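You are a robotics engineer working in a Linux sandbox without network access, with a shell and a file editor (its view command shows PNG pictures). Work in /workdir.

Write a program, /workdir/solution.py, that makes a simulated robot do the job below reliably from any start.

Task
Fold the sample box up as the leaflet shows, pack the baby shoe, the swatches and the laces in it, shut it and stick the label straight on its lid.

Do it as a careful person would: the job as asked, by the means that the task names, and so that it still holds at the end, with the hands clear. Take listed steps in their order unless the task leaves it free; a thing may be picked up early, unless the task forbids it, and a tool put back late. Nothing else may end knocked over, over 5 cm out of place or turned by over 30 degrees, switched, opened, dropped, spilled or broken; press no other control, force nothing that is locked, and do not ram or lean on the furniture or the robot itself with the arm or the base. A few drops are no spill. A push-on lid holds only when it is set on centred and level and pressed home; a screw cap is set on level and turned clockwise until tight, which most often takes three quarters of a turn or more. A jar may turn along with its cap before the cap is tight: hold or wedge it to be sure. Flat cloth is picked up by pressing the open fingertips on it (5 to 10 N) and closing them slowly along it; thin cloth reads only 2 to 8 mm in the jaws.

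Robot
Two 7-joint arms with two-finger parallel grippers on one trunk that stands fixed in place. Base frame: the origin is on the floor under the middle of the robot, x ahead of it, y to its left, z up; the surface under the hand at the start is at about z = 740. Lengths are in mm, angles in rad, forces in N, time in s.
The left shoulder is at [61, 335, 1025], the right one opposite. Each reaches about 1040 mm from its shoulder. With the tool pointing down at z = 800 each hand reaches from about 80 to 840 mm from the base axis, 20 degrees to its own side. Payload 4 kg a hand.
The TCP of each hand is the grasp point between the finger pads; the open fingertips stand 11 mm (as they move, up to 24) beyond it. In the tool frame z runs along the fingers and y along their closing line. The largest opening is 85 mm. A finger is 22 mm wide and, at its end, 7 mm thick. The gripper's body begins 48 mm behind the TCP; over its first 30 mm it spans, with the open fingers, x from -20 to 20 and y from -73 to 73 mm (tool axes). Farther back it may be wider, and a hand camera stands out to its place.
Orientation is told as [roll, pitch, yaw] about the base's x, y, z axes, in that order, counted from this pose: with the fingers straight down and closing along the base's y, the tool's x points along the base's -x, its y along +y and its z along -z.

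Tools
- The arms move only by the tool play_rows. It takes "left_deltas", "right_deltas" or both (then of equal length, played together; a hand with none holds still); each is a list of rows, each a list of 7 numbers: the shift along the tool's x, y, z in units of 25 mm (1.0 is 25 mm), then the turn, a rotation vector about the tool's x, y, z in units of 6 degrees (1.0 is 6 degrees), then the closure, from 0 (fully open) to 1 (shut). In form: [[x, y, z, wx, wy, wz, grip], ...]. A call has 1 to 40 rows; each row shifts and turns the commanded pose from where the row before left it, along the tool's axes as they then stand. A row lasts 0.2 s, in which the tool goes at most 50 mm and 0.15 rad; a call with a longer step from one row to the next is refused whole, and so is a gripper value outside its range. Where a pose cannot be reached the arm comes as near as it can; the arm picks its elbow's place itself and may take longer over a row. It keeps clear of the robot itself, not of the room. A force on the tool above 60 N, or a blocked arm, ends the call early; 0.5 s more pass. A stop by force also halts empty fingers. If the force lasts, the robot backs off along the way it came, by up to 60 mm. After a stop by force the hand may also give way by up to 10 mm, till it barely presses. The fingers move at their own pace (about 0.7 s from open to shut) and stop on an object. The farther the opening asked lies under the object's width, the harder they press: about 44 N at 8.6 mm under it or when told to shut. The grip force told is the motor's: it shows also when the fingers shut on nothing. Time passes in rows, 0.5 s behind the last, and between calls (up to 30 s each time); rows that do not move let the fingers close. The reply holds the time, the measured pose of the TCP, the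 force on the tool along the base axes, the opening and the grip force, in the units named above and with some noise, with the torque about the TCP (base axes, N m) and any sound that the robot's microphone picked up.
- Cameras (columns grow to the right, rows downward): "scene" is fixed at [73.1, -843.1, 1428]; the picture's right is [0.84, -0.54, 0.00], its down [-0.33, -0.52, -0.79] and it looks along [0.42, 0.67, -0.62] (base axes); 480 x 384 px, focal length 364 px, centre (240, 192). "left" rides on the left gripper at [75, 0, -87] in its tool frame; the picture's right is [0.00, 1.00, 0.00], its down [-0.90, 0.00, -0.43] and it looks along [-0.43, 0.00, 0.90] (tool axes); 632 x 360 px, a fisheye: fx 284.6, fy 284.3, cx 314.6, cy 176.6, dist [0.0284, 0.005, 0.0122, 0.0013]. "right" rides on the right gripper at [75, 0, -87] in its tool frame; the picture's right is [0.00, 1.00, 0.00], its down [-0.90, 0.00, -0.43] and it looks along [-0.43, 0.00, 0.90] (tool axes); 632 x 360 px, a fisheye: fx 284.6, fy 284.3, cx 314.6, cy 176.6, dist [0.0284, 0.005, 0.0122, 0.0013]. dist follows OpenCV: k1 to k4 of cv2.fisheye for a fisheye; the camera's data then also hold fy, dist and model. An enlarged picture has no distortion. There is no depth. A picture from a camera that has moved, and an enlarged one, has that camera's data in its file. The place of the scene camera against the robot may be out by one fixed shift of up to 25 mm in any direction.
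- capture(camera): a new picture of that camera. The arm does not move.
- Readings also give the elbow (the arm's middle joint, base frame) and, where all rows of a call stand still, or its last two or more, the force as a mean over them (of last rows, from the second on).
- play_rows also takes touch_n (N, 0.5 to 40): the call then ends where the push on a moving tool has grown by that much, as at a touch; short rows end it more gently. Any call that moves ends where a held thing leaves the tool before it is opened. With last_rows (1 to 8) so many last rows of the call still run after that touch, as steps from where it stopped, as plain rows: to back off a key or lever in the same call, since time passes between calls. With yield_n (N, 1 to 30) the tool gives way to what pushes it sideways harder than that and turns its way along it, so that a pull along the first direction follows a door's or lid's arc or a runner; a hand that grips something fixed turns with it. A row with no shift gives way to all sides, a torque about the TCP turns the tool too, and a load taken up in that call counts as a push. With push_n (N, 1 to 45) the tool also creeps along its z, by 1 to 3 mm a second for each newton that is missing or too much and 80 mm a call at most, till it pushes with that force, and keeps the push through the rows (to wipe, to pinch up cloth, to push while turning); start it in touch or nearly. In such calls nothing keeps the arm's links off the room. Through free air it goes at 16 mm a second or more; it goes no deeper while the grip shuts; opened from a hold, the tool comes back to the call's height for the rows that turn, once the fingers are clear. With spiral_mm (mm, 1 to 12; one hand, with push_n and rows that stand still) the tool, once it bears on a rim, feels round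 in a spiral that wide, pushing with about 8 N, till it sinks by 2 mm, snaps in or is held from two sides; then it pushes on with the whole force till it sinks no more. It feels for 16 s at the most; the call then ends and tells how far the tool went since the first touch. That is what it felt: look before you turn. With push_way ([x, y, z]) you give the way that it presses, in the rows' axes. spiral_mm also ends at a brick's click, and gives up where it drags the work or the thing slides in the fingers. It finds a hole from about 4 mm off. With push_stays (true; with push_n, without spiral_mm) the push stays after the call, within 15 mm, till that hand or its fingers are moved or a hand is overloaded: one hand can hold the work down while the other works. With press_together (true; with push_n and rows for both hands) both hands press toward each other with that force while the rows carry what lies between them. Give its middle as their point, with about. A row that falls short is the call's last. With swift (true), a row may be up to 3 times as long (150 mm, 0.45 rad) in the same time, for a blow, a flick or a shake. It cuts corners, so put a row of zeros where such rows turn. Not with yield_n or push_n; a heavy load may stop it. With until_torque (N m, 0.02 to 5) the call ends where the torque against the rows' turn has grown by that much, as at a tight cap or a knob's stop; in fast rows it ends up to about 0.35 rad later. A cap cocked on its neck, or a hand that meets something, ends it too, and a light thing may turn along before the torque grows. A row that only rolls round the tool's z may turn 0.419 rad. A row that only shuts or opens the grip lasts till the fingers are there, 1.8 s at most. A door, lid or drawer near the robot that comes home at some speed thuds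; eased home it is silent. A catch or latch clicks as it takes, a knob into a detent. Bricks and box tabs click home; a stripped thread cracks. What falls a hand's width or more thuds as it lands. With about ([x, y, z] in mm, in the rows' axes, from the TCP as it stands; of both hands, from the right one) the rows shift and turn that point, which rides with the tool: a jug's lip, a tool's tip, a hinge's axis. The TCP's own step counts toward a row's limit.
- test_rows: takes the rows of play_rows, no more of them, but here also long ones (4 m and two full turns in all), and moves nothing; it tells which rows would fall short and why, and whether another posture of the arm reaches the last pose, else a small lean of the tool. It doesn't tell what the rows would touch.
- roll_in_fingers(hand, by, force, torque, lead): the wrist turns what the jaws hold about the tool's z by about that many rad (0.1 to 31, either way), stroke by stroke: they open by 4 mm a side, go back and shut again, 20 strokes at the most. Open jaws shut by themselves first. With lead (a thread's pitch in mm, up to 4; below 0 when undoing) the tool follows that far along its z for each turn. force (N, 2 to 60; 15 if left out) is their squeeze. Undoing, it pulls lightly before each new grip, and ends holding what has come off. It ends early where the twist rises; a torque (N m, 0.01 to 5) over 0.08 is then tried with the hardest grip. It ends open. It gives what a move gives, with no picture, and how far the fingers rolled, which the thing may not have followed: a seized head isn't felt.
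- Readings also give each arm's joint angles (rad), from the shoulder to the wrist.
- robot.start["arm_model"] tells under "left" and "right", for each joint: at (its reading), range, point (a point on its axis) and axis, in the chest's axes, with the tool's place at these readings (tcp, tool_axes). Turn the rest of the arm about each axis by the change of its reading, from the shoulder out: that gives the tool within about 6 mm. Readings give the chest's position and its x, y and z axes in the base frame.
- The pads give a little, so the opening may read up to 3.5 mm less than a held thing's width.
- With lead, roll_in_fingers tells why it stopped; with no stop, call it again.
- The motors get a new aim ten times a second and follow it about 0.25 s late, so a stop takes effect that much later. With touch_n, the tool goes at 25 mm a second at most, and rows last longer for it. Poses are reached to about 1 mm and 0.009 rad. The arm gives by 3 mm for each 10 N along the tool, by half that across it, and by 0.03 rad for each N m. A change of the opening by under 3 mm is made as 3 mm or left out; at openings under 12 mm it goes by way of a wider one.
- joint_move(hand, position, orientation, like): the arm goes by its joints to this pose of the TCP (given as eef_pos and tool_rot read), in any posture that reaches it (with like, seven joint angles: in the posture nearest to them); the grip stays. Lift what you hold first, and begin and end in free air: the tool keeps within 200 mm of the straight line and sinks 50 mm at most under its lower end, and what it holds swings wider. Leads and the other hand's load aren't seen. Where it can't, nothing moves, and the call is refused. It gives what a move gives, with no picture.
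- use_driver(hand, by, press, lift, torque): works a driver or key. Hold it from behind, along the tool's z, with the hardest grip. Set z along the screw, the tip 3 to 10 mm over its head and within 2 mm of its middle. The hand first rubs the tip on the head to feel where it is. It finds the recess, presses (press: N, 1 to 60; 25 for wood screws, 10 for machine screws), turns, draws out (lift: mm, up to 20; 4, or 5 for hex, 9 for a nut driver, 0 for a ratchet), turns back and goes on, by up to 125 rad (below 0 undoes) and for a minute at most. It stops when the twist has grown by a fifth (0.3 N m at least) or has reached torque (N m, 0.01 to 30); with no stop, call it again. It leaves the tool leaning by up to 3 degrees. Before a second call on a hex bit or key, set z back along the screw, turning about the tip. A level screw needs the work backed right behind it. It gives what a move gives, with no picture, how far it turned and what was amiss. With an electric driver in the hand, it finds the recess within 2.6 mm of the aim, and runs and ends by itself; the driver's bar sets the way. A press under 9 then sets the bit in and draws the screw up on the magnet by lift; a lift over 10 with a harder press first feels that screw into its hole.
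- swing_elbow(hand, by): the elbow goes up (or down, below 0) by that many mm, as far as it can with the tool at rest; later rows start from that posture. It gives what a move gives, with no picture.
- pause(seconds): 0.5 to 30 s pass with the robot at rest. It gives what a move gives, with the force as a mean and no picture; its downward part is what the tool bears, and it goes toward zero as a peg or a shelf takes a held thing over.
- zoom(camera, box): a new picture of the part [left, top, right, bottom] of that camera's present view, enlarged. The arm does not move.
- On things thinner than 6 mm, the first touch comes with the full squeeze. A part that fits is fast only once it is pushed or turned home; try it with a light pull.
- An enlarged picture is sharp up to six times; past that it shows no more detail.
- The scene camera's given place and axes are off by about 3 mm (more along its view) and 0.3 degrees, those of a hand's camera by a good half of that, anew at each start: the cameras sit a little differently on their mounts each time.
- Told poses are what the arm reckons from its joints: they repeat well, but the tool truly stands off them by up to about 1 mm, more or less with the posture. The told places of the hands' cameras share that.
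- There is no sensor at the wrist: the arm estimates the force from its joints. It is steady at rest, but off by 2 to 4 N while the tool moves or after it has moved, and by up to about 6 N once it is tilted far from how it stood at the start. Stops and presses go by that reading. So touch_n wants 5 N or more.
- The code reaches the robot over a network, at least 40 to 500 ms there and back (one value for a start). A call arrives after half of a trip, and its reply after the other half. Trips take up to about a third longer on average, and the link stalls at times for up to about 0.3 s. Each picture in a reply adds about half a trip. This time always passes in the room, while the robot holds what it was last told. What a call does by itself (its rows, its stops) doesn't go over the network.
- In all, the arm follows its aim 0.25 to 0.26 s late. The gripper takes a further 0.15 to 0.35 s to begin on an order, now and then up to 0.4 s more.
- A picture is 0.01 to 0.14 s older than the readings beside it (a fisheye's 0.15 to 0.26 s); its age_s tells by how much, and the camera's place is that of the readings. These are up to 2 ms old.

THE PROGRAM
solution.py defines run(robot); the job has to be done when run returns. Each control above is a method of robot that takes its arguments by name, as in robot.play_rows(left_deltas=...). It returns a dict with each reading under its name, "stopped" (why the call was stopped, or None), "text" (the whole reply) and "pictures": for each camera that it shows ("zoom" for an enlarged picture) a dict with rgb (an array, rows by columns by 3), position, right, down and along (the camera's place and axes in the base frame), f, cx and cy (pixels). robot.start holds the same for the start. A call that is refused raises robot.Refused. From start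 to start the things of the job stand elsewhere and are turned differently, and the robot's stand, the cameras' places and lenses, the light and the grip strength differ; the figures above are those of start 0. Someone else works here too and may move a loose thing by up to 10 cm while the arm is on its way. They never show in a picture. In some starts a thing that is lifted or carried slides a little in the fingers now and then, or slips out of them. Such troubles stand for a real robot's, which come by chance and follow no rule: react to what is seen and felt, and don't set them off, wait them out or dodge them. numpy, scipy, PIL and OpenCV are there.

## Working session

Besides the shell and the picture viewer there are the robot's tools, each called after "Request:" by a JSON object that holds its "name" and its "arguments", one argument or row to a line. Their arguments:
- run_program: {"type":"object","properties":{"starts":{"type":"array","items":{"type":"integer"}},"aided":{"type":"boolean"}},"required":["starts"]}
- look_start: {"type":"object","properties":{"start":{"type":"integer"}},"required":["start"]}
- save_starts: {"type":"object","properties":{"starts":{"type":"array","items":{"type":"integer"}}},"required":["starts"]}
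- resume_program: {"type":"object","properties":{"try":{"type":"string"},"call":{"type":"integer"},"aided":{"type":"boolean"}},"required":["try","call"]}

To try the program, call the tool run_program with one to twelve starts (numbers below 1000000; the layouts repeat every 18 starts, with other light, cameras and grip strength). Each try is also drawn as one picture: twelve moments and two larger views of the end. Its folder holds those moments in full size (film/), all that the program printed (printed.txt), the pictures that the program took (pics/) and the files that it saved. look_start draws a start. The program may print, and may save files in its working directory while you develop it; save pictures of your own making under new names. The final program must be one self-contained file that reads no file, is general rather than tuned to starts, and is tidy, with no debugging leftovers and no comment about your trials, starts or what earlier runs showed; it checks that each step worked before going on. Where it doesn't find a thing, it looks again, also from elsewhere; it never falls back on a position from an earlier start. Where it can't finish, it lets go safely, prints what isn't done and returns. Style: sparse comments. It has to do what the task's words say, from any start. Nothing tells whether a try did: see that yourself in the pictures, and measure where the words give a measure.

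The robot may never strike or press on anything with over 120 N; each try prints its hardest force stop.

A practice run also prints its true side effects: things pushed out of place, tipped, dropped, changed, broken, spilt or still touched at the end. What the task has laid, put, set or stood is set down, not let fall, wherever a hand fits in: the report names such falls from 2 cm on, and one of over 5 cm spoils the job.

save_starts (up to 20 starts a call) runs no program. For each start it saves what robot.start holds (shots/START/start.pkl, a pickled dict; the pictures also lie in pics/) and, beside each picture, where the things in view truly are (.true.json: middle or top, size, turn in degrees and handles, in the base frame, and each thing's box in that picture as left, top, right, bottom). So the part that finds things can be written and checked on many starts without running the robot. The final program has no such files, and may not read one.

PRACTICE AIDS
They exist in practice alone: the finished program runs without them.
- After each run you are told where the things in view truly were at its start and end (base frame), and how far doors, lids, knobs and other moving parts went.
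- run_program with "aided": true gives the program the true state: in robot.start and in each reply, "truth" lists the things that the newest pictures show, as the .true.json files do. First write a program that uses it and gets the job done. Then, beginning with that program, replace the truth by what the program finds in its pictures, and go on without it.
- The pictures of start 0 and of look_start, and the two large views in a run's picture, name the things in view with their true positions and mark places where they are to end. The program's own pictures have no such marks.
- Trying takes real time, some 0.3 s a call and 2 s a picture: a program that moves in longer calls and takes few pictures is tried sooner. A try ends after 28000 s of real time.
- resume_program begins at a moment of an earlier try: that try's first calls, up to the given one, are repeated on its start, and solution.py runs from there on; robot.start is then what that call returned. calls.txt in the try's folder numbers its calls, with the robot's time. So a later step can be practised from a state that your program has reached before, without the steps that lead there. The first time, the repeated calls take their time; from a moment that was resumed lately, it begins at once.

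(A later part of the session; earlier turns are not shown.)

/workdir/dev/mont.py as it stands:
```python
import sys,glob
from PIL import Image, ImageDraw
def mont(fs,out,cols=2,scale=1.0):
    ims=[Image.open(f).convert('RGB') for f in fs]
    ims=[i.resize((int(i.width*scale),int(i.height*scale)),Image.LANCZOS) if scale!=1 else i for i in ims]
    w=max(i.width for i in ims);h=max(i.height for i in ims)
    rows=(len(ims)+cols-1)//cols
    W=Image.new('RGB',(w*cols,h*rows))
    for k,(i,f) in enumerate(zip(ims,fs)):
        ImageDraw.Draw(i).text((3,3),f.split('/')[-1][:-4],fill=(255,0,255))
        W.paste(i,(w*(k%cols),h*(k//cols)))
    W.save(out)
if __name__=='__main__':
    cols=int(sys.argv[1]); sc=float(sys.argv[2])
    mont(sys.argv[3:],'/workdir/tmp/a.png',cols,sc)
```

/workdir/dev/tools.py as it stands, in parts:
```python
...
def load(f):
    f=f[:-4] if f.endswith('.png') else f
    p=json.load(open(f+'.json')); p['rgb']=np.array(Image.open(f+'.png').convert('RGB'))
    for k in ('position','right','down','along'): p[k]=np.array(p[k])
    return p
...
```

```bash
cd /workdir; cat dev/label.py dev/r5.py dev/dbg.py; cat runs/036_start12/printed.txt | tail -60
```

```text
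# ---------------------------------------------------------------- label
LID = 68.6


def label_grip(G, psi, u, v, w, slope=0.0, gap=0.0):
    """Jaws level across the label's near left corner, coming in `psi` degrees from the left of straight ahead."""
    M = turn((0, 1, 0), slope)
    c, s = cs(psi)
    return G.grip(L, V(u, v, w), M @ V(-c, s, 0), M @ V(s, c, 0), gap, 220)


def reach(h, q):
    return np.linalg.norm(backed(q, 333)[:3] - (60, h * 332, 1025))


def label_angle(G):
    return next((psi for psi in range(80, 25, -5) if reach(L, label_grip(G, psi, -40, 38, 75)) < 640), 25)


def fetch_label(A, G, psi):
    u = -29 - 11 * cs(psi)[1] - 2
    P = lambda dw=0.0, gap=0.0: label_grip(G, psi, u, 38, 75.2 + dw, 0, gap)
    A.move(L, backed(P(90, 18), 50), backed(P(0, 18), 50))
    A.move(L, P(0, 18), speed=15)
    A.move(L, P(), wait=3)
    log(A, 'pinch %s %s' % (np.degrees(A.read(L, 'joint angles')).round(), A.read(L, 'elbow')), [L], G)
    A.move(L, P(14), speed=2, wait=2)
    log(A, 'lift', [L], G)
    A.move(L, P(40), P(110), speed=15)
    log(A, 'up', [L], G)
    return u


def dab(A, q, n):
    return [raised(q, 5), pushing(R, q, (0, 0, -n)), pushing(R, q, (0, 0, -n)), raised(q, 5)]


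def things(A):
    T = {}
    for cam in ('scene', 'left', 'right'):
        T.update(truth(A.robot.capture(camera=cam)))
    return T


def where(A, B, tag):
    T = things(A)
    print(tag, ' '.join('%s%s/%d/%d' % (n, np.round(B.local(T[n]['centre'])).astype(int).tolist(), T[n]['yaw'], T[n].get('tilt', -1)) for n in ('sample box', 'baby shoe', 'swatches', 'laces') if n in T))
    return T


def pack(A, B):
    A.move(L, B.pose(L, 28, 90, 110, 0, 0, 0, 30), B.pose(L, -10, 100, 130, 0, 0, 30))
    steady_tray(A, B)
    A.move(R, raised(A.aim[R], 0, 30), wait=2)
    A.move(R, B.pose(R, -10, 90, 140, gap=30), lane(B, R, 90, 70))
    T = things(A)
    shoe, sw, la = T['baby shoe'], T['swatches'], T['laces']
    toe = cs(shoe['yaw'] + 90)
    pick(A, B, R, V(*shoe['centre'][:2]) - 18 * toe, shoe['yaw'] + 90, 18, 70, 180)
    side = np.sign(cs(A.aim[R][3]) @ toe)
    stow(A, B, R, 270, 18 * side, 23, 21, 21, -14)
    where(A, B, 'shoe')
    A.move(R, lane(B, R, 270, 85))
    pick(A, B, R, sw['centre'], sw['yaw'], 3, 85, 70)
    stow(A, B, R, 0, 3, 3, -28, -8, 0)
    where(A, B, 'swatches')
    A.go({R: [lane(B, R, 200, 85)], L: [raised(A.aim[L], 50), lane(B, L, 90, 85)]})
    pick(A, B, L, la['centre'], la['yaw'] - 90, 3, 85, 70)
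    B = true_frame(A)
    stow(A, B, L, 0, 0, 4, -46, -40, 6)
    where(A, B, 'laces')
    A.move(L, B.pose(L, -20, 200, 200, 120, gap=70), B.pose(L, 0, 200, 220, 240, 0, 24, 70))


def shut(A, B):
    T = survey(A, 'packed')
    fold_wing(A, B, R, T.get('sample box lid', {}).get('now', -24))
    A.move(L, B.pose(L, 64, 220, 250, 270, 0, 40, 44))
    A.move(R, wing_grip(B, R, 0, -20, 22, 44), wait=2)
    A.move(R, wing_grip(B, R, 0, 70, 22, 44), speed=15)
    T = survey(A, 'right free')
    B = true_frame(A)
    fold_wing(A, B, L, T.get('sample box lid', {}).get('now', -12))
    hold = lambda a, gap=0: raised(wing_grip(B, L, a, -20, 1 + gap / 2, gap), -3)
    A.go({L: [hold(a) for a in (0, 14, 28)], R: [raised(tuck_pose(B, 28, 0, extra=-15), 70)]}, speed=30)
    A.move(R, tuck_pose(B, 28, 0, extra=-12))
    log(A, 'at tuck', [L, R], B)
    for f0, f1 in ((0, 60), (60, 105)):
        A.move(R, *(tuck_pose(B, 28, f, extra=f / 25) for f in span(f0, f1, 15)), speed=12)
        log(A, 'tuck', [L, R], B)
    for b0, b1 in ((28, 45), (45, 58), (58, 66)):
        A.go({L: [hold(a) for a in span(b0, b1, 8)], R: [tuck_pose(B, a, 105, extra=5) for a in span(b0, b1, 8)]}, speed=8, abreast=True)
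        log(A, 'lid %d' % b1, [L, R], B)
        survey(A)
    top = lambda a, d=0.0: B.pose(R, *(V(64, 0, 69.7) + 100 * lid_axes(a)[0] + V(0, 0, 1.6 + 10 * abs(cs(a)[0]) + d)), 180, 0, 8)
    off = tuck_pose(B, 66, 105, extra=-14)
    A.move(R, off, raised(off, 55), top(66, 25), top(66), speed=20)
    log(A, 'on lid', [L, R], B)
    A.move(L, hold(66, 12), wait=2)
    A.move(L, backed(A.aim[L], 70), speed=12)
    survey(A, 'left free')
    A.move(R, top(75), top(83), top(90, -4), speed=6, wait=4)
    log(A, 'shut', [R], B)
    survey(A, 'pressed')
    A.move(R, top(90, 25), speed=5)
    A.move(R, top(90, 100))
    A.pause(5)
    survey(A, 'end')
    where(A, B, 'end')




def shot(A, cam, P, r):
    res = A.robot.capture(camera=cam)
    pic = res['pictures'][cam]
    pic = {k: (np.array(v) if isinstance(v, list) else v) for k, v in pic.items()}
    c = project(pic, P)
    H, W = pic['rgb'].shape[:2]
    d = r / np.linalg.norm(P - pic['position']) * pic['f']
    try:
        A.robot.zoom(camera=cam, box=[float(max(0, c[0] - d)), float(max(0, c[1] - d)), float(min(W, c[0] + d)), float(min(H, c[1] + d))])
    except Exception as e:
        print(e)
    return truth(res)


def run(robot):
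    A = Arms(robot)
    B = true_frame(A)
    A.move(L, B.pose(L, 28, 90, 140, 0, 0, 0, 30), B.pose(L, -20, 200, 200, 120, gap=70), B.pose(L, 0, 200, 220, 240, 0, 24, 70))
    A.move(R, raised(A.aim[R], 0, 30), wait=2)
    A.move(R, B.pose(R, -10, 90, 140, gap=30), lane(B, R, 200, 70))
    shut(A, true_frame(A))
    t = things(A)['sample box front wall']['centre']; k = things(A)['sample box back wall']['centre']
    B = Frame((t[0] + k[0]) / 2, (t[1] + k[1]) / 2, math.degrees(math.atan2(k[1] - t[1], k[0] - t[0])))
    print('LABEL', B.o, B.yaw)
    G = Frame(623, 323, -4)
    psi = label_angle(G)
    print(psi)
    watch = B.pose(R, 0, 75, 150, 90, 0, 25, 40)
    A.go({R: [raised(A.aim[R], 40), watch], L: [B.pose(L, -20, 250, 200, 240, 0, 60, 18)]})
    shot(A, 'right', B.at(0, 0, LID), 110)
    u = fetch_label(A, G, psi)
    S = Frame(*B.at(2, -20, 0)[:2], B.yaw)

    def note(tag):
        t = shot(A, 'right', B.at(0, 0, LID), 110)
        log(A, '%s %s %s' % (tag, 'label' in t and (np.round(S.local(t['label']['centre'])).astype(int).tolist(), t['label']['yaw'] + 90 - B.yaw, t['label']['tilt'], t['label']['foot_top_z']),
                             'sample box lid' in t and t['sample box lid']['centre']), [L, R], S)

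    P = lambda du, w, gap=0.0: label_grip(S, psi, u + du, 38, LID + w, 35, gap)
    A.move(L, P(10, 110), speed=30)
    A.move(L, P(15, 68), speed=20)
    note('hang')
    A.move(L, P(13, 52), P(9, 38), P(6, 28), speed=6)
    note('laid')
    tack = lambda u, v: S.pose(R, u, -v, LID + 2.5, 90, 0, 15)
    A.move(R, raised(tack(34, -34), 30))
    A.move(R, *dab(A, tack(34, -34), 10), *dab(A, tack(34, 0), 10), *dab(A, tack(34, 36), 10), speed=6)
    A.move(R, watch)
    note('tacked')
    A.move(L, P(-2, 28), speed=3, wait=2)
    note('pulled')
    A.move(L, P(6, 28), speed=3, wait=2)
    q = tack(8, 12)
    A.move(R, raised(q, 30), raised(q, 10))
    press(A, R, q, 15)
    note('held')
    A.move(L, P(6, 31, 10), wait=2)
    note('open')
    for d in (5, 10, 15, 22, 40):
        A.move(L, backed(P(6, 31, 10), d), speed=3, wait=1)
        note('back %d' % d)
    A.move(L, backed(P(6, 31, 10), 120))
    A.move(R, raised(q, 30), watch)
    note('free')
    way = [p for v in (-38, -13, 13, 38) for u in (14, 0, -14) for p in dab(A, S.pose(R, u, -v, LID, 90, gap=40), 12)]
    A.move(R, raised(way[0], 30))
    A.move(R, *way, speed=10)
    A.move(R, raised(way[-1], 30), watch)
    note('end')


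SHORT = {'front wall': 'F', 'back wall': 'B', 'lid': 'Lid', 'tuck flap': 'T', 'left front ear': 'LFe', 'left back ear': 'LBe',
         'right front ear': 'RFe', 'right back ear': 'RBe', 'left outer wall': 'LO', 'left wall top': 'LT', 'left inner wall': 'LI',
         'right outer wall': 'RO', 'right wall top': 'RT', 'right inner wall': 'RI', 'left lid wing': 'LW', 'right lid wing': 'RW'}
SEEN = {}


def truth(r):
    return {t['name']: t for t in r.get('truth', [])}


def true_frame(A):
    b = truth(A.last).get('sample box') or truth(A.robot.capture(camera='scene'))['sample box']
    return Frame(*b['centre'][:2], wrap(b['yaw'] + 90))


def see(A, *names):
    best = None
    for cam in ('left', 'right', 'scene'):
        T = truth(A.robot.capture(camera=cam))
        if all('sample box ' + n in T for n in names):
            return
    print('not listed', names)


def survey(A, tag=''):
    T = {}
    for cam in ('scene', 'left', 'right'):
        T.update(truth(A.robot.capture(camera=cam)))
    print(tag, 'ALL', ' '.join('%s%.0f' % (v, T['sample box ' + k]['now']) if 'sample box ' + k in T else v + '?' for k, v in SHORT.items()))
    return T


def log(A, tag='', hands=(), B=None):
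    T = truth(A.last)
    s = '%s t%.0f' % (tag, A.last['t'])
    for h in hands:
        p, f = A.pose(h)[:3], A.force(h)
        d = A.aim[h][:3] - p
        if B is not None:
            p, f, d = B.local(p), f @ B.M, d @ B.M
        s += ' %s[%.1f %.1f %.1f] d[%.0f %.0f %.0f] f[%.0f %.0f %.0f]' % (NAME[h][0], *p, *d, *f)
        if A.width(h) > 1:
            s += ' w%.0f' % A.width(h)
    if 'sample box' in T:
        b = T['sample box']
        k = '%d,%d,%d,%d/%d' % (*b['centre'], wrap(b['yaw'] + 90), b['tilt'])
        if SEEN.get('box') != k:
            s += ' box' + k
        SEEN['box'] = k
    for k, v in SHORT.items():
        if 'sample box ' + k in T:
            a = T['sample box ' + k]['now']
            if abs(a - SEEN.get(k, 0)) > 0.9:
                s += ' %s%.0f' % (v, a)
                SEEN[k] = a
    if A.last['stopped']:
        s += ' STOP:' + ''
    for ln in A.last['text'].split('\n'):
        if ln and not ln.startswith(('t:', 'left_', 'right_', 'chest', 'left joints', 'right joints')):
            if SEEN.get(ln) is None or not ln.startswith(('stops so', 'hardest')):
                s += ' |' + ln[:260]
            SEEN[ln] = 1
    print(s)
packed ALL F? B? Lid? T? LFe? LBe? RFe90 RBe90 LO90 LT88 LI92 RO90 RT86 RI94 LW-1 RW-1
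top t233 l[120.9 -40.5 198.7] d[0 0 -1] f[-2 -3 3] w3 box473,4,742,0/0 B89 Lid-18 T18 RBe90 LT88 RO90 RT86 RI94 LW-1 RW-1
upright t236 l[66.1 -40.0 204.3] d[-2 0 -6] f[1 -1 10] w3 box444,5,741,0/0 B91 Lid-9 T8
wing 45 t239 r[68.3 -110.6 162.1] d[-0 1 -0] f[4 -2 0] w44 l[64.8 -40.1 204.5] d[-1 0 -6] f[-1 0 10] w3 RW39
wing 90 t241 r[52.9 -83.0 161.8] d[0 1 -0] f[5 -4 -0] w45 l[65.7 -40.2 204.2] d[-2 0 -6] f[-0 0 10] w3 RW95
wing 135 t242 r[61.9 -59.5 162.1] d[1 1 -0] f[2 -3 1] w44 l[66.3 -40.0 204.3] d[-2 0 -6] f[1 -0 9] w3 F90 RW139
wing flat t244 r[61.7 -61.1 163.0] d[1 -1 -1] f[-1 2 2] w6 l[64.7 -40.3 197.5] d[-1 0 1] f[3 -1 -1] w3 box456,2,742,0/0 Lid-3 T2 RW172
flat ALL F90 B91 Lid-3 T3 LFe? LBe90 RFe? RBe90 LO? LT88 LI? RO90 RT86 RI94 LW-1 RW172
right free ALL F90 B91 Lid-12 T3 LFe? LBe? RFe? RBe? LO? LT88 LI? RO90 RT86 RI94 LW-1 RW102
top t259 r[94.5 39.1 207.5] d[-0 1 -1] f[-0 1 4] w3 box464,9,742,-1/0 Lid-12 T11 LFe90 LO90 LI92 RW101
upright t261 r[66.9 38.1 210.2] d[-3 2 -7] f[2 -1 11] w3 box463,8,741,-1/0 Lid-1 T1
wing 45 t264 l[68.8 110.1 161.8] d[-1 -0 -0] f[0 -2 -2] w44 r[66.1 38.5 210.1] d[-2 1 -7] f[1 -1 11] w3 LW44
wing 90 t265 l[53.2 83.0 161.1] d[-0 -1 1] f[-0 -1 -1] w45 r[66.5 38.5 209.9] d[-3 2 -7] f[1 -1 11] w3 LW95
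wing 135 t267 l[62.3 59.0 161.8] d[1 0 -0] f[-3 -2 -0] w44 r[67.4 38.4 210.0] d[-3 2 -7] f[2 -0 10] w3 LW137
wing flat t269 l[64.5 61.5 161.7] d[-2 0 0] f[1 -4 -0] w6 r[65.7 39.2 210.2] d[-2 1 -7] f[1 -1 11] w3 box461,9,741,-1/0 LW172
flat ALL F90 B91 Lid-2 T3 LFe90 LBe? RFe? RBe? LO90 LT88 LI92 RO? RT86 RI? LW172 RW101
at tuck t276 l[19.9 60.6 150.4] d[0 1 -3] f[-2 -5 6] w6 r[9.5 34.1 219.8] d[0 1 -0] f[0 0 0] box460,8,741,0/0 Lid26 T3
tuck t278 l[17.6 60.0 149.2] d[2 2 -2] f[-7 -4 4] w6 r[-26.7 33.8 183.2] d[-1 1 -4] f[4 -1 6] box460,8,742,0/0 Lid28 T56
tuck t279 l[19.7 60.4 149.1] d[0 2 -2] f[-3 -5 4] w6 r[-21.4 34.6 162.8] d[0 0 -5] f[-0 -1 7] box461,7,743,1/1 Lid29 T107
lid 45 t281 l[-0.1 61.1 132.5] d[-2 1 -1] f[1 -6 3] w6 r[-46.0 34.9 131.9] d[2 0 -2] f[-2 2 5] box464,8,742,2/0 Lid45
 ALL F90 B91 Lid45 T108 LFe? LBe? RFe90 RBe? LO90 LT88 LI92 RO? RT86 RI? LW172 RW101
lid 58 t283 l[-12.3 61.4 116.0] d[-2 1 -1] f[2 -7 4] w6 r[-58.3 34.5 104.8] d[3 0 -1] f[-2 -0 4] box465,9,742,2/1 Lid58 RFe90
 ALL F90 B91 Lid58 T106 LFe? LBe? RFe90 RBe? LO90 LT88 LI92 RO? RT86 RI? LW172 RW101
lid 66 t285 l[-18.3 62.0 104.5] d[-2 -0 -1] f[1 -7 2] w6 r[-62.1 34.9 88.2] d[2 0 -1] f[-2 1 4] box464,9,743,2/1 Lid66 T108
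 ALL F90 B91 Lid66 T108 LFe? LBe? RFe90 RBe? LO90 LT88 LI92 RO? RT86 RI94 LW172 RW101
on lid t288 l[-20.6 61.4 104.5] d[0 1 -1] f[-3 -6 2] w6 r[-27.5 -1.1 116.3] d[0 1 -0] f[3 -1 1] box461,10,742,1/0 T104
left free ALL F89 B91 Lid66 T104 LFe? LBe? RFe90 RBe? LO90 LT88 LI92 RO90 RT86 RI94 LW103 RW101
shut t296 r[-35.8 -1.3 67.7] d[-0 1 -0] f[0 -1 4] Lid91 T89 LW103
pressed ALL F89 B91 Lid91 T89 LFe? LBe? RFe? RBe? LO90 LT88 LI92 RO90 RT85 RI94 LW103 RW101
end ALL F89 B91 Lid91 T89 LFe? LBe? RFe? RBe? LO90 LT88 LI92 RO90 RT85 RI94 LW103 RW101
end baby shoe[172, -260, 22]/-11/0 swatches[-122, -183, 8]/163/0 laces[-125, 388, 9]/-23/0
LABEL [460.  12. 740.] 0.0
75
pinch [-44.  83. -12.  65. -58.  98.  57.] [357.7, 623.1, 1074.9] t317 l[-41.2 36.5 75.6] d[-0 1 -0] f[-4 -5 1]
lift t319 l[-40.9 37.2 88.5] d[-1 1 1] f[-2 -5 -1]
up t321 l[-41.0 37.5 184.5] d[-1 1 1] f[-2 -6 -2]
hang ([-14, 3, 108], 5.0, 125, [808.0, 888.0]) [460.0, 12.0, 807.0] t327 l[-26.9 38.7 136.3] d[0 -1 0] f[-3 -5 0] r[-1.3 -56.0 150.0] d[-1 1 0] f[3 1 0] w40
laid ([-35, 2, 87], 0.0, 167, [808.0, 847.0]) [460.0, 12.0, 807.0] t329 l[-37.1 37.4 102.3] d[2 1 -6] f[-4 -6 15] r[-1.5 -55.9 150.1] d[-0 1 -0] f[2 1 0] w40
tacked ([-35, 2, 87], 0.0, 167, [808.0, 846.0]) [461.0, 12.0, 807.0] t341 l[-37.3 37.6 101.7] d[2 0 -5] f[-5 -6 13] r[-1.6 -56.1 150.4] d[-0 1 -0] f[1 1 1] w40
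pulled ([-43, 2, 85], -4.0, 150, [803.0, 846.0]) [461.0, 12.0, 807.0] t343 l[-44.1 38.5 97.4] d[1 -1 -1] f[-3 -5 2] r[-1.3 -55.8 149.9] d[-1 1 0] f[1 1 1] w40
held ([-35, 2, 85], -1.0, 149, [807.0, 842.0]) [467.0, 11.0, 807.0] t347 l[-37.0 37.7 97.1] d[1 0 -1] f[-4 -7 1] r[8.5 12.2 71.8] d[-3 -3 -10] f[1 3 17]
open ([-38, 2, 87], -1.0, 163, [808.0, 847.0]) [467.0, 11.0, 807.0] t349 l[-35.9 38.5 100.6] d[0 -1 -1] f[-3 -6 1] w10 r[8.2 12.1 71.6] d[-3 -3 -9] f[1 2 17]
back 5 ([-38, 2, 87], -1.0, 165, [808.0, 846.0]) [467.0, 11.0, 807.0] t351 l[-37.5 42.4 100.5] d[1 0 -0] f[-2 -5 -0] w10 r[8.1 11.9 71.6] d[-3 -2 -9] f[1 2 16]
back 10 ([-38, 1, 87], -1.0, 167, [807.0, 846.0]) [467.0, 11.0, 807.0] t353 l[-38.4 47.7 101.6] d[1 -0 -0] f[-3 -6 -1] w10 r[8.1 11.9 71.6] d[-3 -2 -9] f[0 2 17]
back 15 ([-38, 1, 81], -1.0, 167, [806.0, 836.0]) [467.0, 11.0, 807.0] t354 l[-39.7 52.0 102.3] d[1 0 -0] f[-2 -5 -2] w10 r[8.1 11.8 71.6] d[-3 -2 -9] f[1 2 17]
back 22 ([-38, 1, 81], -1.0, 167, [806.0, 836.0]) [467.0, 11.0, 807.0] t356 l[-41.5 59.3 103.5] d[1 -0 -1] f[-3 -6 -1] w10 r[8.1 11.7 71.6] d[-3 -2 -9] f[0 2 17]
back 40 ([-38, 1, 81], -1.0, 167, [806.0, 836.0]) [467.0, 11.0, 807.0] t358 l[-45.3 75.9 105.8] d[1 1 -0] f[-2 -6 -1] w10 r[8.3 11.7 71.8] d[-3 -2 -10] f[0 2 17]
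free ([-35, -25, 70], -29.0, 177, [807.0, 813.0]) [466.0, 9.0, 807.0] t361 l[-61.7 153.7 117.1] d[1 0 0] f[-3 -6 -1] w10 r[-1.3 -54.9 151.2] d[-1 -0 -1] f[1 -0 0] w40
end ([-31, -45, 114], -63.0, 125, [808.0, 900.0]) [464.0, 10.0, 807.0] t385 l[-61.7 153.5 117.1] d[1 0 0] f[-2 -5 -1] w10 r[-1.4 -55.9 150.4] d[-1 1 -0] f[1 -0 1] w40
```

```bash
cd /workdir; P=runs/036_start12/pics; python3 dev/mont.py 3 0.6 $P/238_zoom.png $P/248_zoom.png $P/251_zoom.png $P/256_zoom.png $P/288_zoom.png $P/296_zoom.png; grep -n "" runs/036_start12/calls.txt | sed -n 228,252p | cut -c1-150
```

```text
228:228 347.5 s capture
229:229 347.7 s zoom
230:230 348.9 s play_rows
231:231 349.0 s capture
232:232 349.2 s zoom
233:233 351.2 s play_rows
234:234 351.3 s capture
235:235 351.5 s zoom
236:236 352.7 s play_rows
237:237 352.8 s capture
238:238 353.0 s zoom
239:239 354.2 s play_rows
240:240 354.4 s capture
241:241 354.5 s zoom
242:242 356.0 s play_rows
243:243 356.1 s capture
244:244 356.2 s zoom
245:245 358.3 s play_rows
246:246 358.4 s capture
247:247 358.6 s zoom
248:248 359.6 s play_rows
249:249 361.0 s play_rows
250:250 361.1 s capture
251:251 361.3 s zoom
252:252 362.9 s play_rows
```

View /workdir/tmp/a.png

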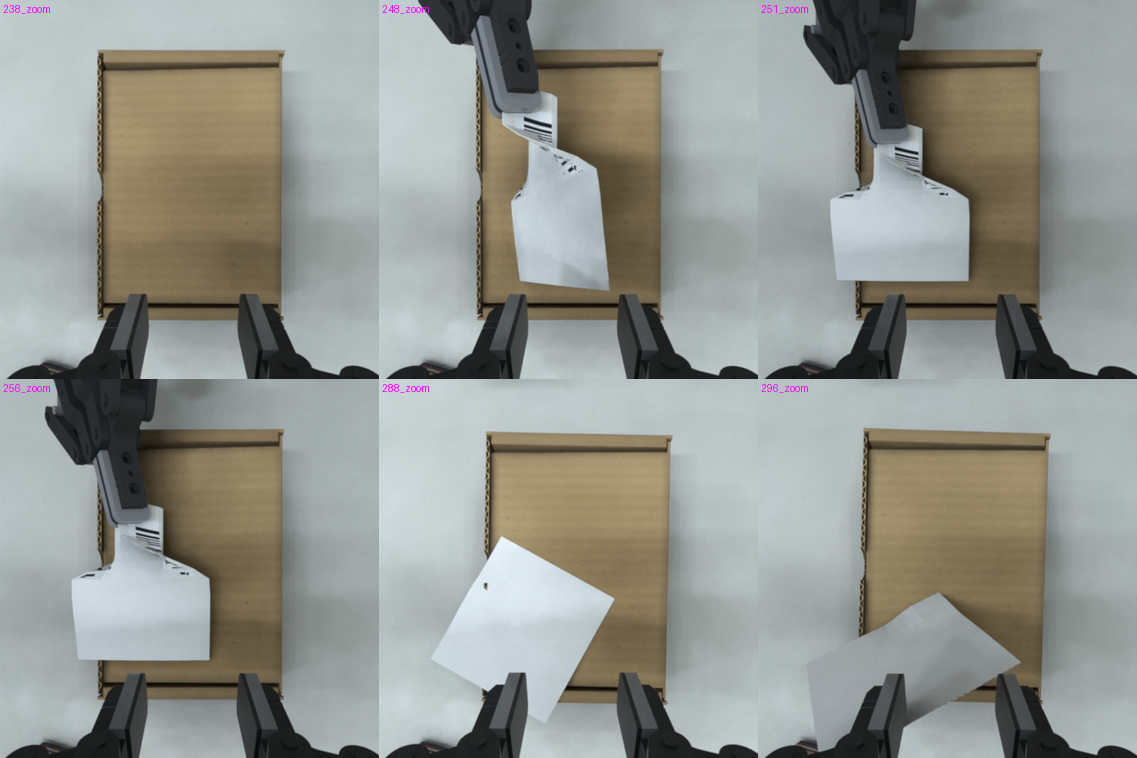

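```bash
cd /workdir; cat dev/e14.py; for s in 034_start10 034_start12 034_start14 034_start16 034_start2 031_start1; do echo == $s; cut -c1-220 runs/$s/printed.txt | head -30; done
```

```text
def shot(A, cam, P, r):
    res = A.robot.capture(camera=cam)
    pic = res['pictures'][cam]
    pic = {k: (np.array(v) if isinstance(v, list) else v) for k, v in pic.items()}
    c = project(pic, P)
    H, W = pic['rgb'].shape[:2]
    d = r / np.linalg.norm(P - pic['position']) * pic['f']
    try:
        A.robot.zoom(camera=cam, box=[float(max(0, c[0] - d)), float(max(0, c[1] - d)), float(min(W, c[0] + d)), float(min(H, c[1] + d))])
    except Exception as e:
        print(e)
    return truth(res)


def label_grip(G, psi, u, v, w, slope=0.0, gap=0.0, roll=0.0):
    M = turn((1, 0, 0), roll) @ turn((0, 1, 0), slope)
    c, s = cs(psi)
    return G.grip(L, V(u, v, w), M @ V(-c, s, 0), M @ V(-s, -c, 0), gap, 30)


def run(robot):
    A = Arms(robot)
    T = {}
    for cam in ('left', 'right', 'scene'):
        T.update(truth(robot.capture(camera=cam)))
    G = Frame(*T['label']['centre'][:2], wrap(T['label']['yaw'] + 90))
    known = [(2, 0, 8, 30), (8, 0, 16, 60), (17, 0, 19, 90), (17, 0, 23, 90), (17, 0, 27, 90), (17, 0, 31, 90), (17, 0, 35, 90), (17, 0, 40, 90)]
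    psi, u0, seq = {
        623: (55, -40, known),
        657: (25, -35, [(1, 0, 6, 25), (5, 0, 12, 45), (7, 0, 17, 45), (9, 0, 22, 45), (11, 0, 27, 45), (13, 0, 32, 45), (15, 0, 37, 45), (18, 0, 43, 45)]),
        536: (85, -40, known),
        643: (45, -39, [(0, 0, 4, 0), (0, 0, 8, 0), (1, 0, 12, 0), (2, 0, 16, 0), (3, 0, 20, 0), (4, 0, 24, 0), (5, 0, 28, 0), (7, 0, 33, 0)]),
        535: (60, -40, [(1, 0, 6, 10, 0, 10), (2, -1, 11, 15, 0, 20), (3, -2, 16, 20, 0, 30), (4, -4, 21, 25, 0, 35), (6, -6, 26, 30, 0, 40), (8, -8, 32, 30, 0, 45), (10, -12, 40, 30, 0, 45)]),
    }[int(T['label']['centre'][0])]
    P = lambda du=0, dv=0, dw=0, slope=0, gap=0, roll=0: label_grip(G, psi, u0 + du, 38 + dv, 75.2 + dw, slope, gap, roll)

    def step(tag, q, pic=True):
        A.move(L, q, speed=5, wait=2)
        T = truth(A.last)
        t, f = T.get('label'), T.get('label feeder')
        log(A, '%s %s %s' % (tag, t and (np.round(G.local(t['centre'])).astype(int).tolist(), int(wrap(t['yaw'] + 90 - G.yaw)), t['tilt']), f and np.round(G.local(f['centre'])).astype(int).tolist()), [L], G)
        if pic:
            shot(A, 'right', G.at(0, 0, 80), 80)

    first = backed(P(gap=18), 50)
    A.go({L: [raised(first, 150), raised(first, 30)], R: [G.pose(R, -60, 200, 140, 90, 0, 40, 85)]})
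    A.move(L, first, P(gap=18), speed=15)
    step('pinch', P())
    print(np.degrees(A.read(L, 'joint angles')).round(), A.read(L, 'elbow'))
    for q in seq:
        step(str(q), P(*q))
        if (A.aim[L] - A.pose(L))[2] > 4.5:
            break
    print(np.degrees(A.read(L, 'joint angles')).round(), A.read(L, 'elbow'))
== 034_start10
pinch ([0, 0, 75], 0, 0) [37, -1, 37] t9 l[-35.3 37.6 75.7] d[0 0 -1] f[3 4 4] box495,68,741,-26/0
[ -79.  125. -102.   82.   40.   53.  175.] [114.0, 673.1, 786.0]
(1, 0, 6, 25) ([0, -1, 81], 0, 0) [37, -1, 37] t12 l[-33.8 37.8 83.7] d[-0 0 -2] f[1 1 5]
(5, 0, 12, 45) ([1, -2, 86], 0, 0) [37, -1, 37] t14 l[-29.6 37.8 89.8] d[-0 0 -3] f[0 3 6]
(7, 0, 17, 45) ([1, -2, 86], 0, 0) [37, -1, 37] t17 l[-29.0 37.7 90.6] d[1 0 2] f[-4 3 -4]
(9, 0, 22, 45) ([3, -2, 90], 0, 11) [37, -1, 37] t19 l[-26.4 38.4 97.7] d[0 -0 -1] f[-1 3 2]
(11, 0, 27, 45) ([5, -2, 93], 0, 15) [37, -1, 37] t22 l[-24.7 38.1 102.5] d[1 -0 -0] f[-1 4 0]
(13, 0, 32, 45) ([8, -2, 95], 0, 20) [37, -1, 37] t24 l[-22.0 38.1 107.7] d[0 -0 -1] f[0 3 0]
(15, 0, 37, 45) ([8, -2, 98], 0, 24) [37, -1, 37] t27 l[-20.4 38.7 112.8] d[0 -1 -1] f[-1 3 0]
(18, 0, 43, 45) ([9, -1, 101], -1, 29) [37, -1, 37] t29 l[-17.8 38.5 118.6] d[1 -1 -0] f[-1 4 -1]
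[-66.  83. -86.  80.  41.  56. 127.] [216.9, 717.0, 1080.9]
== 034_start12
pinch ([0, 0, 75], 0, 0) [37, 1, 37] t8 l[-39.6 37.8 75.4] d[-0 0 -0] f[-4 -7 -0] box532,60,741,9/0
[-81. 126. -96.  89.  39.  54. 174.] [103.0, 672.0, 783.2]
(2, 0, 8, 30) ([0, 0, 82], 0, 0) [37, 1, 37] t10 l[-36.8 38.2 86.4] d[-1 -0 -3] f[-1 -7 6]
(8, 0, 16, 60) ([0, 0, 88], 0, 0) [37, 1, 37] t12 l[-28.9 38.2 95.6] d[-3 -0 -4] f[4 -6 5]
(17, 0, 19, 90) ([0, -1, 90], 0, 0) [37, 1, 37] t14 l[-16.9 38.8 98.4] d[-6 -1 -4] f[7 -3 5]
(17, 0, 23, 90) ([0, -1, 90], 0, 0) [37, 1, 37] t16 l[-16.9 39.0 98.7] d[-6 -1 -0] f[8 -3 -1]
(17, 0, 27, 90) ([-7, -1, 92], 0, 4) [37, 1, 37] t17 l[-22.9 38.1 102.2] d[-0 -0 0] f[-1 -4 0]
(17, 0, 31, 90) ([-7, -2, 94], 0, 12) [37, 1, 37] t19 l[-23.2 38.0 106.4] d[0 0 -0] f[-1 -3 -2]
(17, 0, 35, 90) ([-7, -2, 96], 0, 17) [37, 1, 37] t20 l[-22.9 37.9 110.4] d[-0 0 -0] f[-1 -3 -1]
(17, 0, 40, 90) ([-8, -3, 98], -1, 21) [37, 1, 37] t22 l[-23.0 37.8 115.4] d[-0 0 -0] f[-0 -3 -1]
[-51.  82. -73.  58.  19.  84.  98.] [312.1, 661.0, 1091.1]
== 034_start14
pinch ([0, 0, 75], 0, 0) [36, 0, 37] t9 l[-39.7 37.5 75.2] d[-0 1 0] f[-4 2 2] box499,31,741,3/0
[-104.  126.  -89.  101.   40.   55.  173.] [-36.1, 659.0, 780.1]
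(1, 0, 6, 10, 0, 10) ([0, -1, 80], 0, 0) [36, 0, 37] t11 l[-39.6 36.8 82.4] d[1 1 -1] f[-4 1 0]
(2, -1, 11, 15, 0, 20) ([1, -1, 83], 0, 0) [36, 0, 37] t14 l[-39.0 35.1 87.2] d[1 2 -1] f[-6 -1 1]
(3, -2, 16, 20, 0, 30) ([1, -2, 87], 0, 0) [36, 0, 37] t16 l[-37.8 32.4 91.4] d[1 4 -0] f[-6 -3 0]
(4, -4, 21, 25, 0, 35) ([2, 1, 90], -2, 0) [36, 0, 37] t19 l[-35.8 33.9 96.2] d[-0 0 0] f[-2 2 1]
(6, -6, 26, 30, 0, 40) ([2, 2, 93], -2, 5) [36, 0, 37] t21 l[-34.0 31.6 101.5] d[0 0 -0] f[-1 2 -2]
(8, -8, 32, 30, 0, 45) ([4, 1, 97], -1, 14) [36, 0, 37] t23 l[-32.5 29.6 107.7] d[1 0 -1] f[-2 1 -1]
(10, -12, 40, 30, 0, 45) ([7, -2, 101], -2, 21) [36, 0, 37] t26 l[-30.1 25.9 116.0] d[0 0 -1] f[-1 2 -2]
[-83.  55. -74. 122.  52.  23. 113.] [90.1, 670.9, 1270.1]
== 034_start16
pinch ([0, 0, 75], 0, 0) [36, 0, 37] t10 l[-39.1 37.4 76.1] d[0 1 -1] f[1 3 1] box439,88,741,-9/0
[-81. 125. -90.  98.  40.  37. 174.] [100.9, 676.0, 788.1]
(0, 0, 4, 0) ([0, 0, 76], 0, 0) [36, 0, 37] t13 l[-39.3 37.4 77.6] d[0 1 2] f[-1 2 -5]
(0, 0, 8, 0) ([0, 0, 78], 0, 10) [36, 0, 37] t16 l[-39.2 36.8 82.4] d[0 1 1] f[2 2 -1]
(1, 0, 12, 0) ([0, 1, 82], 0, 8) [36, 0, 37] t19 l[-38.4 37.7 86.8] d[0 0 0] f[-0 1 -1]
(2, 0, 16, 0) ([1, 1, 85], -1, 12) [36, 0, 37] t22 l[-37.2 37.8 91.4] d[0 0 -0] f[0 1 -0]
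(3, 0, 20, 0) ([1, 1, 87], -1, 14) [36, 0, 37] t24 l[-36.4 37.7 94.7] d[0 0 0] f[-0 0 -1]
(4, 0, 24, 0) ([2, 1, 90], -2, 16) [36, 0, 37] t27 l[-35.2 37.7 98.7] d[0 0 0] f[1 1 -0]
(5, 0, 28, 0) ([2, 1, 92], -3, 18) [36, 0, 37] t30 l[-34.9 37.9 103.0] d[1 0 0] f[1 1 -1]
(7, 0, 33, 0) ([4, 1, 96], -4, 21) [36, 0, 37] t33 l[-32.0 37.9 108.1] d[0 0 0] f[-1 -0 -0]
[-80. 121. -91.  99.  39.  35. 170.] [112.9, 689.0, 810.9]
== 034_start2
pinch ([0, 0, 75], 0, 0) [37, 0, 37] t7 l[-39.8 37.3 75.5] d[-0 1 -0] f[2 3 -0] box400,37,741,16/0
[-99. 126. -81. 110.  41.  44. 173.] [-5.1, 667.8, 781.9]
(2, 0, 8, 30) ([2, -1, 82], 0, 0) [37, 0, 37] t9 l[-36.9 37.3 88.0] d[-1 1 -5] f[1 3 8]
(8, 0, 16, 60) ([6, -3, 88], 0, 0) [37, 0, 37] t11 l[-28.3 37.3 97.3] d[-4 1 -6] f[7 -1 12]
(17, 0, 19, 90) ([7, -4, 90], 0, 0) [37, 0, 37] t13 l[-15.5 38.8 96.7] d[-8 -1 -3] f[12 0 6]
(17, 0, 23, 90) ([7, -4, 90], 0, 0) [37, 0, 37] t15 l[-15.4 39.3 96.4] d[-8 -1 2] f[11 0 -3]
(17, 0, 27, 90) ([7, -4, 91], 0, 0) [37, 0, 37] t16 l[-15.4 38.9 99.6] d[-8 -1 3] f[11 -0 -4]
(17, 0, 31, 90) ([0, -4, 94], 0, 8) [37, 0, 37] t17 l[-22.6 37.9 106.1] d[-0 0 0] f[1 2 -2]
(17, 0, 35, 90) ([-1, -5, 96], 1, 15) [37, 0, 37] t19 l[-22.9 37.6 110.4] d[-0 0 -0] f[1 2 -3]
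(17, 0, 40, 90) ([-1, -5, 98], 1, 19) [37, 0, 37] t20 l[-23.1 37.4 115.5] d[0 1 -0] f[1 1 -3]
[-88.  99. -70. 108.   4.  39. 108.] [63.0, 746.0, 961.9]
== 031_start1
(17, 0, 35, 90) ([-9, -4, 97], -96.0, 19, [815.0, 860.0]) t35 l[-23.4 39.3 111.4] d[0 -1 -1] f[0 0 -2] box467,71,741,-2/0
(15, 0, 50, 80) ([-10, -5, 105], -99.0, 33, [815.0, 875.0]) t37 l[-25.7 38.9 126.7] d[1 -1 -1] f[-0 -0 -1]
(10, 0, 60, 40) ([-7, -4, 110], -104.0, 50, [815.0, 885.0]) t40 l[-30.4 39.1 136.7] d[0 -1 -1] f[-1 0 0]
(10, 0, 60, 0) ([2, -4, 123], -104.0, 23, [840.0, 886.0]) t42 l[-30.2 38.8 135.7] d[0 -1 -1] f[-0 -0 0]
over ([-7, -4, 126], -103.0, 47, [831.0, 902.0]) t49 l[-29.8 39.3 152.2] d[-0 -1 -2] f[-0 1 -1]
(-25, 90, 35) ([-3, -4, 66], -103.0, 47, [770.0, 841.0]) t52 l[-24.9 38.9 92.0] d[-0 -1 -2] f[-0 -0 1]
(-25, 70, 35) ([-3, -4, 46], -103.0, 47, [750.0, 822.0]) t54 l[-25.7 38.5 72.0] d[1 -0 -2] f[-1 -1 1]
(-27, 55, 35) ([-2, -5, 33], -101.0, 40, [743.0, 804.0]) t57 l[-27.6 38.1 57.0] d[1 -0 -2] f[-1 -0 1]
(-31, 40, 35) ([-2, -5, 25], -99.0, 25, [743.0, 787.0]) t59 l[-31.9 38.3 41.7] d[1 -0 -2] f[-0 -0 -0]
(-35, 25, 35) ([-3, -5, 19], -98.0, 15, [743.0, 775.0]) t61 l[-34.3 38.6 29.6] d[-1 -1 -5] f[-0 -1 6]
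open ([-6, -6, 17], -98.0, 10, [743.0, 770.0]) t64 l[-34.1 37.5 30.1] d[-1 0 -5] f[0 -2 7] w12 box465,72,742,-2/0
back ([-17, -1, 17], -99.0, 10, [743.0, 770.0]) t66 l[-44.7 43.5 30.9] d[3 7 -1] f[3 -10 -0] w12 box463,75,742,-1/0
away ([-43, 41, 24], -100.0, 21, [743.0, 786.0]) t69 l[-69.0 85.5 46.5] d[3 6 -0] f[-2 -9 -2] w12 box463,75,741,-1/0
```

```bash
cd /workdir; cat dev/e13.py; ls runs/031_start1/pics runs/034_start12/pics runs/030_start1/pics| head -100; cat shots/12/*scene*.true.json | python3 -c "
import json,sys
d=json.load(sys.stdin)
print(type(d))
for t in (d if isinstance(d,list) else d.get('things',d)): print(t)
" | cut -c1-600
```

```text
def shot(A, cam, P, r):
    res = A.robot.capture(camera=cam)
    pic = res['pictures'][cam]
    pic = {k: (np.array(v) if isinstance(v, list) else v) for k, v in pic.items()}
    c = project(pic, P)
    H, W = pic['rgb'].shape[:2]
    d = r / np.linalg.norm(P - pic['position']) * pic['f']
    try:
        A.robot.zoom(camera=cam, box=[float(max(0, c[0] - d)), float(max(0, c[1] - d)), float(min(W, c[0] + d)), float(min(H, c[1] + d))])
    except Exception as e:
        print(e)
    return truth(res)


def label_grip(G, psi, u, v, w, slope=0.0, gap=0.0):
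    M = turn((0, 1, 0), slope)
    c, s = cs(psi)
    return G.grip(L, V(u, v, w), M @ V(-c, s, 0), M @ V(-s, -c, 0), gap, 30)


def run(robot):
    A = Arms(robot)
    B = Frame(467, 71, -2)
    G = Frame(607, 314, -5)

    def step(tag, q, pic=None, h=L, **kw):
        A.move(h, q, **{'speed': 5, 'wait': 2, **kw})
        t = truth(A.last).get('label')
        log(A, '%s %s' % (tag, t and (np.round(G.local(t['centre'])).astype(int).tolist(), t['yaw'], t['tilt'], t['foot_top_z'])), [h], G)
        if pic is not None:
            shot(A, 'right', G.at(*pic), 90)

    P = lambda du=0, dv=0, dw=0, slope=0, gap=0: label_grip(G, 55, -40 + du, 38 + dv, 75.2 + dw, slope, gap)
    for q in ((17, 0, 35, 90), (15, 0, 50, 80), (10, 0, 60, 40), (10, 0, 60, 0)):
        step(str(q), P(*q), (0, 0, 75 + q[2] / 2))
    if A.force(L)[2] < -8:
        return
    G = Frame(*B.at(194, 0, 0)[:2], B.yaw)
    A.go({R: [G.pose(R, -60, 230, 200, 90, 0, 40, 85), G.pose(R, -40, 190, 60, 90, -10, 55, 85)]})
    P = lambda u, w, slope=0, gap=0: label_grip(G, 55, u, 38, w, slope, gap)
    step('over', P(-30, 150, 35), speed=25)
    for q in ((-25, 90, 35), (-25, 70, 35), (-27, 55, 35), (-31, 40, 35), (-35, 25, 35)):
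        step(str(q), P(*q), (0, 0, 25))
    step('open', P(-35, 25, 35, 12), (0, 0, 20))
    step('back', backed(A.aim[L], 15), (0, 0, 20))
    step('away', backed(A.aim[L], 50), (0, 0, 20))
runs/030_start1/pics:
000_left.json
000_left.png
000_right.json
000_right.png
000_scene.json
000_scene.png
001_left.json
001_left.png
002_right.json
002_right.png
003_scene.json
003_scene.png
007_right.json
007_right.png
008_zoom.json
008_zoom.png
010_right.json
010_right.png
011_zoom.json
011_zoom.png
026_right.json
026_right.png
027_zoom.json
027_zoom.png
030_right.json
030_right.png
031_zoom.json
031_zoom.png
033_right.json
033_right.png
034_zoom.json
034_zoom.png
036_right.json
036_right.png
037_zoom.json
037_zoom.png

runs/031_start1/pics:
038_right.json
038_right.png
039_zoom.json
039_zoom.png
042_right.json
042_right.png
043_zoom.json
043_zoom.png
045_right.json
045_right.png
046_zoom.json
046_zoom.png
049_right.json
049_right.png
050_zoom.json
050_zoom.png
055_right.json
055_right.png
056_zoom.json
056_zoom.png
059_right.json
059_right.png
060_zoom.json
060_zoom.png
062_right.json
062_right.png
063_zoom.json
063_zoom.png
065_right.json
065_right.png
066_zoom.json
066_zoom.png
069_right.json
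069_right.png
070_zoom.json
070_zoom.png
072_right.json
072_right.png
073_zoom.json
073_zoom.png
075_right.json
075_right.png
076_zoom.json
076_zoom.png
079_right.json
079_right.png
080_zoom.json
080_zoom.png

runs/034_start12/pics:
000_left.json
000_left.png
000_right.json
000_right.png
000_scene.json
000_scene.png
001_left.json
001_left.png
002_right.json
002_right.png
003_scene.jsoncat: 'shots/12/*scene*.true.json': No such file or directory
Traceback (most recent call last):
  File "<string>", line 3, in <module>
    d=json.load(sys.stdin)
json.decoder.JSONDecodeError: Expecting value: line 1 column 1 (char 0)
```

```bash
cd /workdir; P=runs/031_start1/pics; Q=runs/035_start12/pics; ls $Q | grep zoom.png | head; python3 dev/mont.py 3 0.6 $P/046_zoom.png $P/050_zoom.png $P/056_zoom.png $P/060_zoom.png $P/063_zoom.png $P/070_zoom.png; cut -c1-200 runs/035_start12/printed.txt | tail -20; sed -n 190,204p runs/036_start12/calls.txt
```

```text
287_zoom.png
297_zoom.png
300_zoom.png
306_zoom.png
309_zoom.png
314_zoom.png
317_zoom.png
320_zoom.png
323_zoom.png
326_zoom.png
75
pinch [-44.  83. -12.  65. -57.  98.  57.] [357.1, 623.9, 1076.0] t389 l[-41.0 39.2 76.9] d[-1 -1 -2] f[-2 -5 -0] box435,-118,741,2/0 B91 Lid-16 T5 LFe90 LO90 LT86 LI94 LW-1 RW-1 |stops so far: 1, the
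lift t391 l[-41.0 38.9 91.1] d[-1 -1 -2] f[-1 -6 -1]
up t394 l[-41.0 38.7 186.6] d[-1 -1 -1] f[-3 -6 -2] F90
hang ([-21, 1, 114], -22.5, 107, [806.0, 902.0]) [515.0, -119.0, 870.0] t400 l[-26.7 39.1 137.3] d[0 -1 -1] f[-4 -5 -0] r[-1.3 -54.4 150.1] d[-1 -1 -0] f[1 -0 0] w40 box436,-120,741,1/0
laid ([-42, 2, 78], -46.5, 102, [766.0, 871.0]) [515.0, -119.0, 870.0] t402 l[-35.9 39.5 97.0] d[0 -1 -0] f[-2 -6 1] r[-1.3 -54.4 150.1] d[-1 -1 -0] f[1 -0 0] w40
tacked ([-40, 1, 84], -44.5, 109, [770.0, 877.0]) [530.0, -127.0, 869.0] t414 l[-35.9 39.2 97.3] d[0 -1 -1] f[-3 -6 -0] r[-2.3 -54.5 150.2] d[0 -1 -0] f[2 -0 0] w40 box448,-116,741,-7/0 Lid-18 RT85
pulled ([-45, 1, 84], -32.5, 117, [773.0, 874.0]) [530.0, -127.0, 869.0] t416 l[-43.8 39.3 97.4] d[0 -1 -1] f[-3 -6 -1] r[-2.0 -54.3 149.7] d[-0 -1 0] f[2 0 0] w40 box448,-117,741,-7/0
held ([-38, 2, 82], -6.5, 164, [801.0, 843.0]) [529.0, -129.0, 869.0] t420 l[-36.1 39.3 97.4] d[0 -1 -1] f[-3 -5 -1] r[5.5 9.9 61.2] d[-1 -0 1] f[1 -0 2] box447,-119,741,-7/0
open ([-40, 1, 83], -8.5, 150, [794.0, 852.0]) [529.0, -129.0, 869.0] t422 l[-36.2 38.5 100.4] d[1 -1 -1] f[-3 -5 -2] w10 r[5.7 10.1 61.7] d[-1 -0 0] f[1 -0 2] box447,-120,741,-7/0
back 5 ([-48, 1, 65], -13.5, 147, [769.0, 842.0]) [529.0, -129.0, 869.0] t423 l[-37.5 43.7 101.4] d[1 -1 -1] f[-4 -5 -2] w10 r[5.7 10.0 61.6] d[-1 -0 1] f[1 -1 2]
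back 10 ([-48, 1, 66], -13.5, 147, [769.0, 842.0]) [529.0, -129.0, 869.0] t425 l[-38.2 49.1 102.3] d[0 -1 -1] f[-3 -6 -2] w10 r[5.7 10.0 61.6] d[-1 -0 1] f[1 -1 2]
back 15 ([-48, 1, 66], -13.5, 147, [769.0, 842.0]) [529.0, -129.0, 869.0] t426 l[-39.2 53.3 102.4] d[0 -1 -1] f[-3 -6 -1] w10 r[5.7 10.0 61.6] d[-1 -0 1] f[1 -1 2]
back 22 ([-48, 1, 65], -13.5, 147, [769.0, 842.0]) [529.0, -129.0, 869.0] t428 l[-40.5 60.3 103.1] d[0 -1 -0] f[-3 -6 -2] w10 r[5.7 10.1 61.6] d[-1 -0 1] f[1 -1 1]
back 40 ([-48, 1, 65], -13.5, 147, [769.0, 842.0]) [529.0, -129.0, 869.0] t430 l[-44.6 77.8 106.0] d[1 -1 -0] f[-3 -5 -1] w10 r[5.7 10.0 61.6] d[-1 -0 1] f[1 -1 2]
free ([-76, -63, 149], -14.5, 160, [869.0, 909.0]) [529.0, -129.0, 869.0] t433 l[-61.0 154.7 118.0] d[-0 -1 -1] f[-2 -6 -0] w10 r[-2.4 -54.3 150.4] d[0 -1 -0] f[1 0 1] w40
end ([-76, -64, 150], -13.5, 159, [867.0, 913.0]) [529.0, -129.0, 869.0] t457 l[-61.2 154.8 118.0] d[0 -1 -1] f[-2 -5 -0] w10 r[-2.2 -54.5 150.0] d[0 -1 -0] f[1 0 1] w40 box446,-120,741,-6/0
190 305.2 s capture
191 305.4 s capture
192 305.5 s capture
193 305.7 s capture
194 305.8 s capture
195 306.0 s capture
196 306.2 s capture
197 306.3 s capture
198 306.5 s capture
199 306.6 s capture
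200 306.8 s capture
201 306.9 s capture
202 310.4 s play_rows
203 310.5 s capture
204 310.6 s zoom
```

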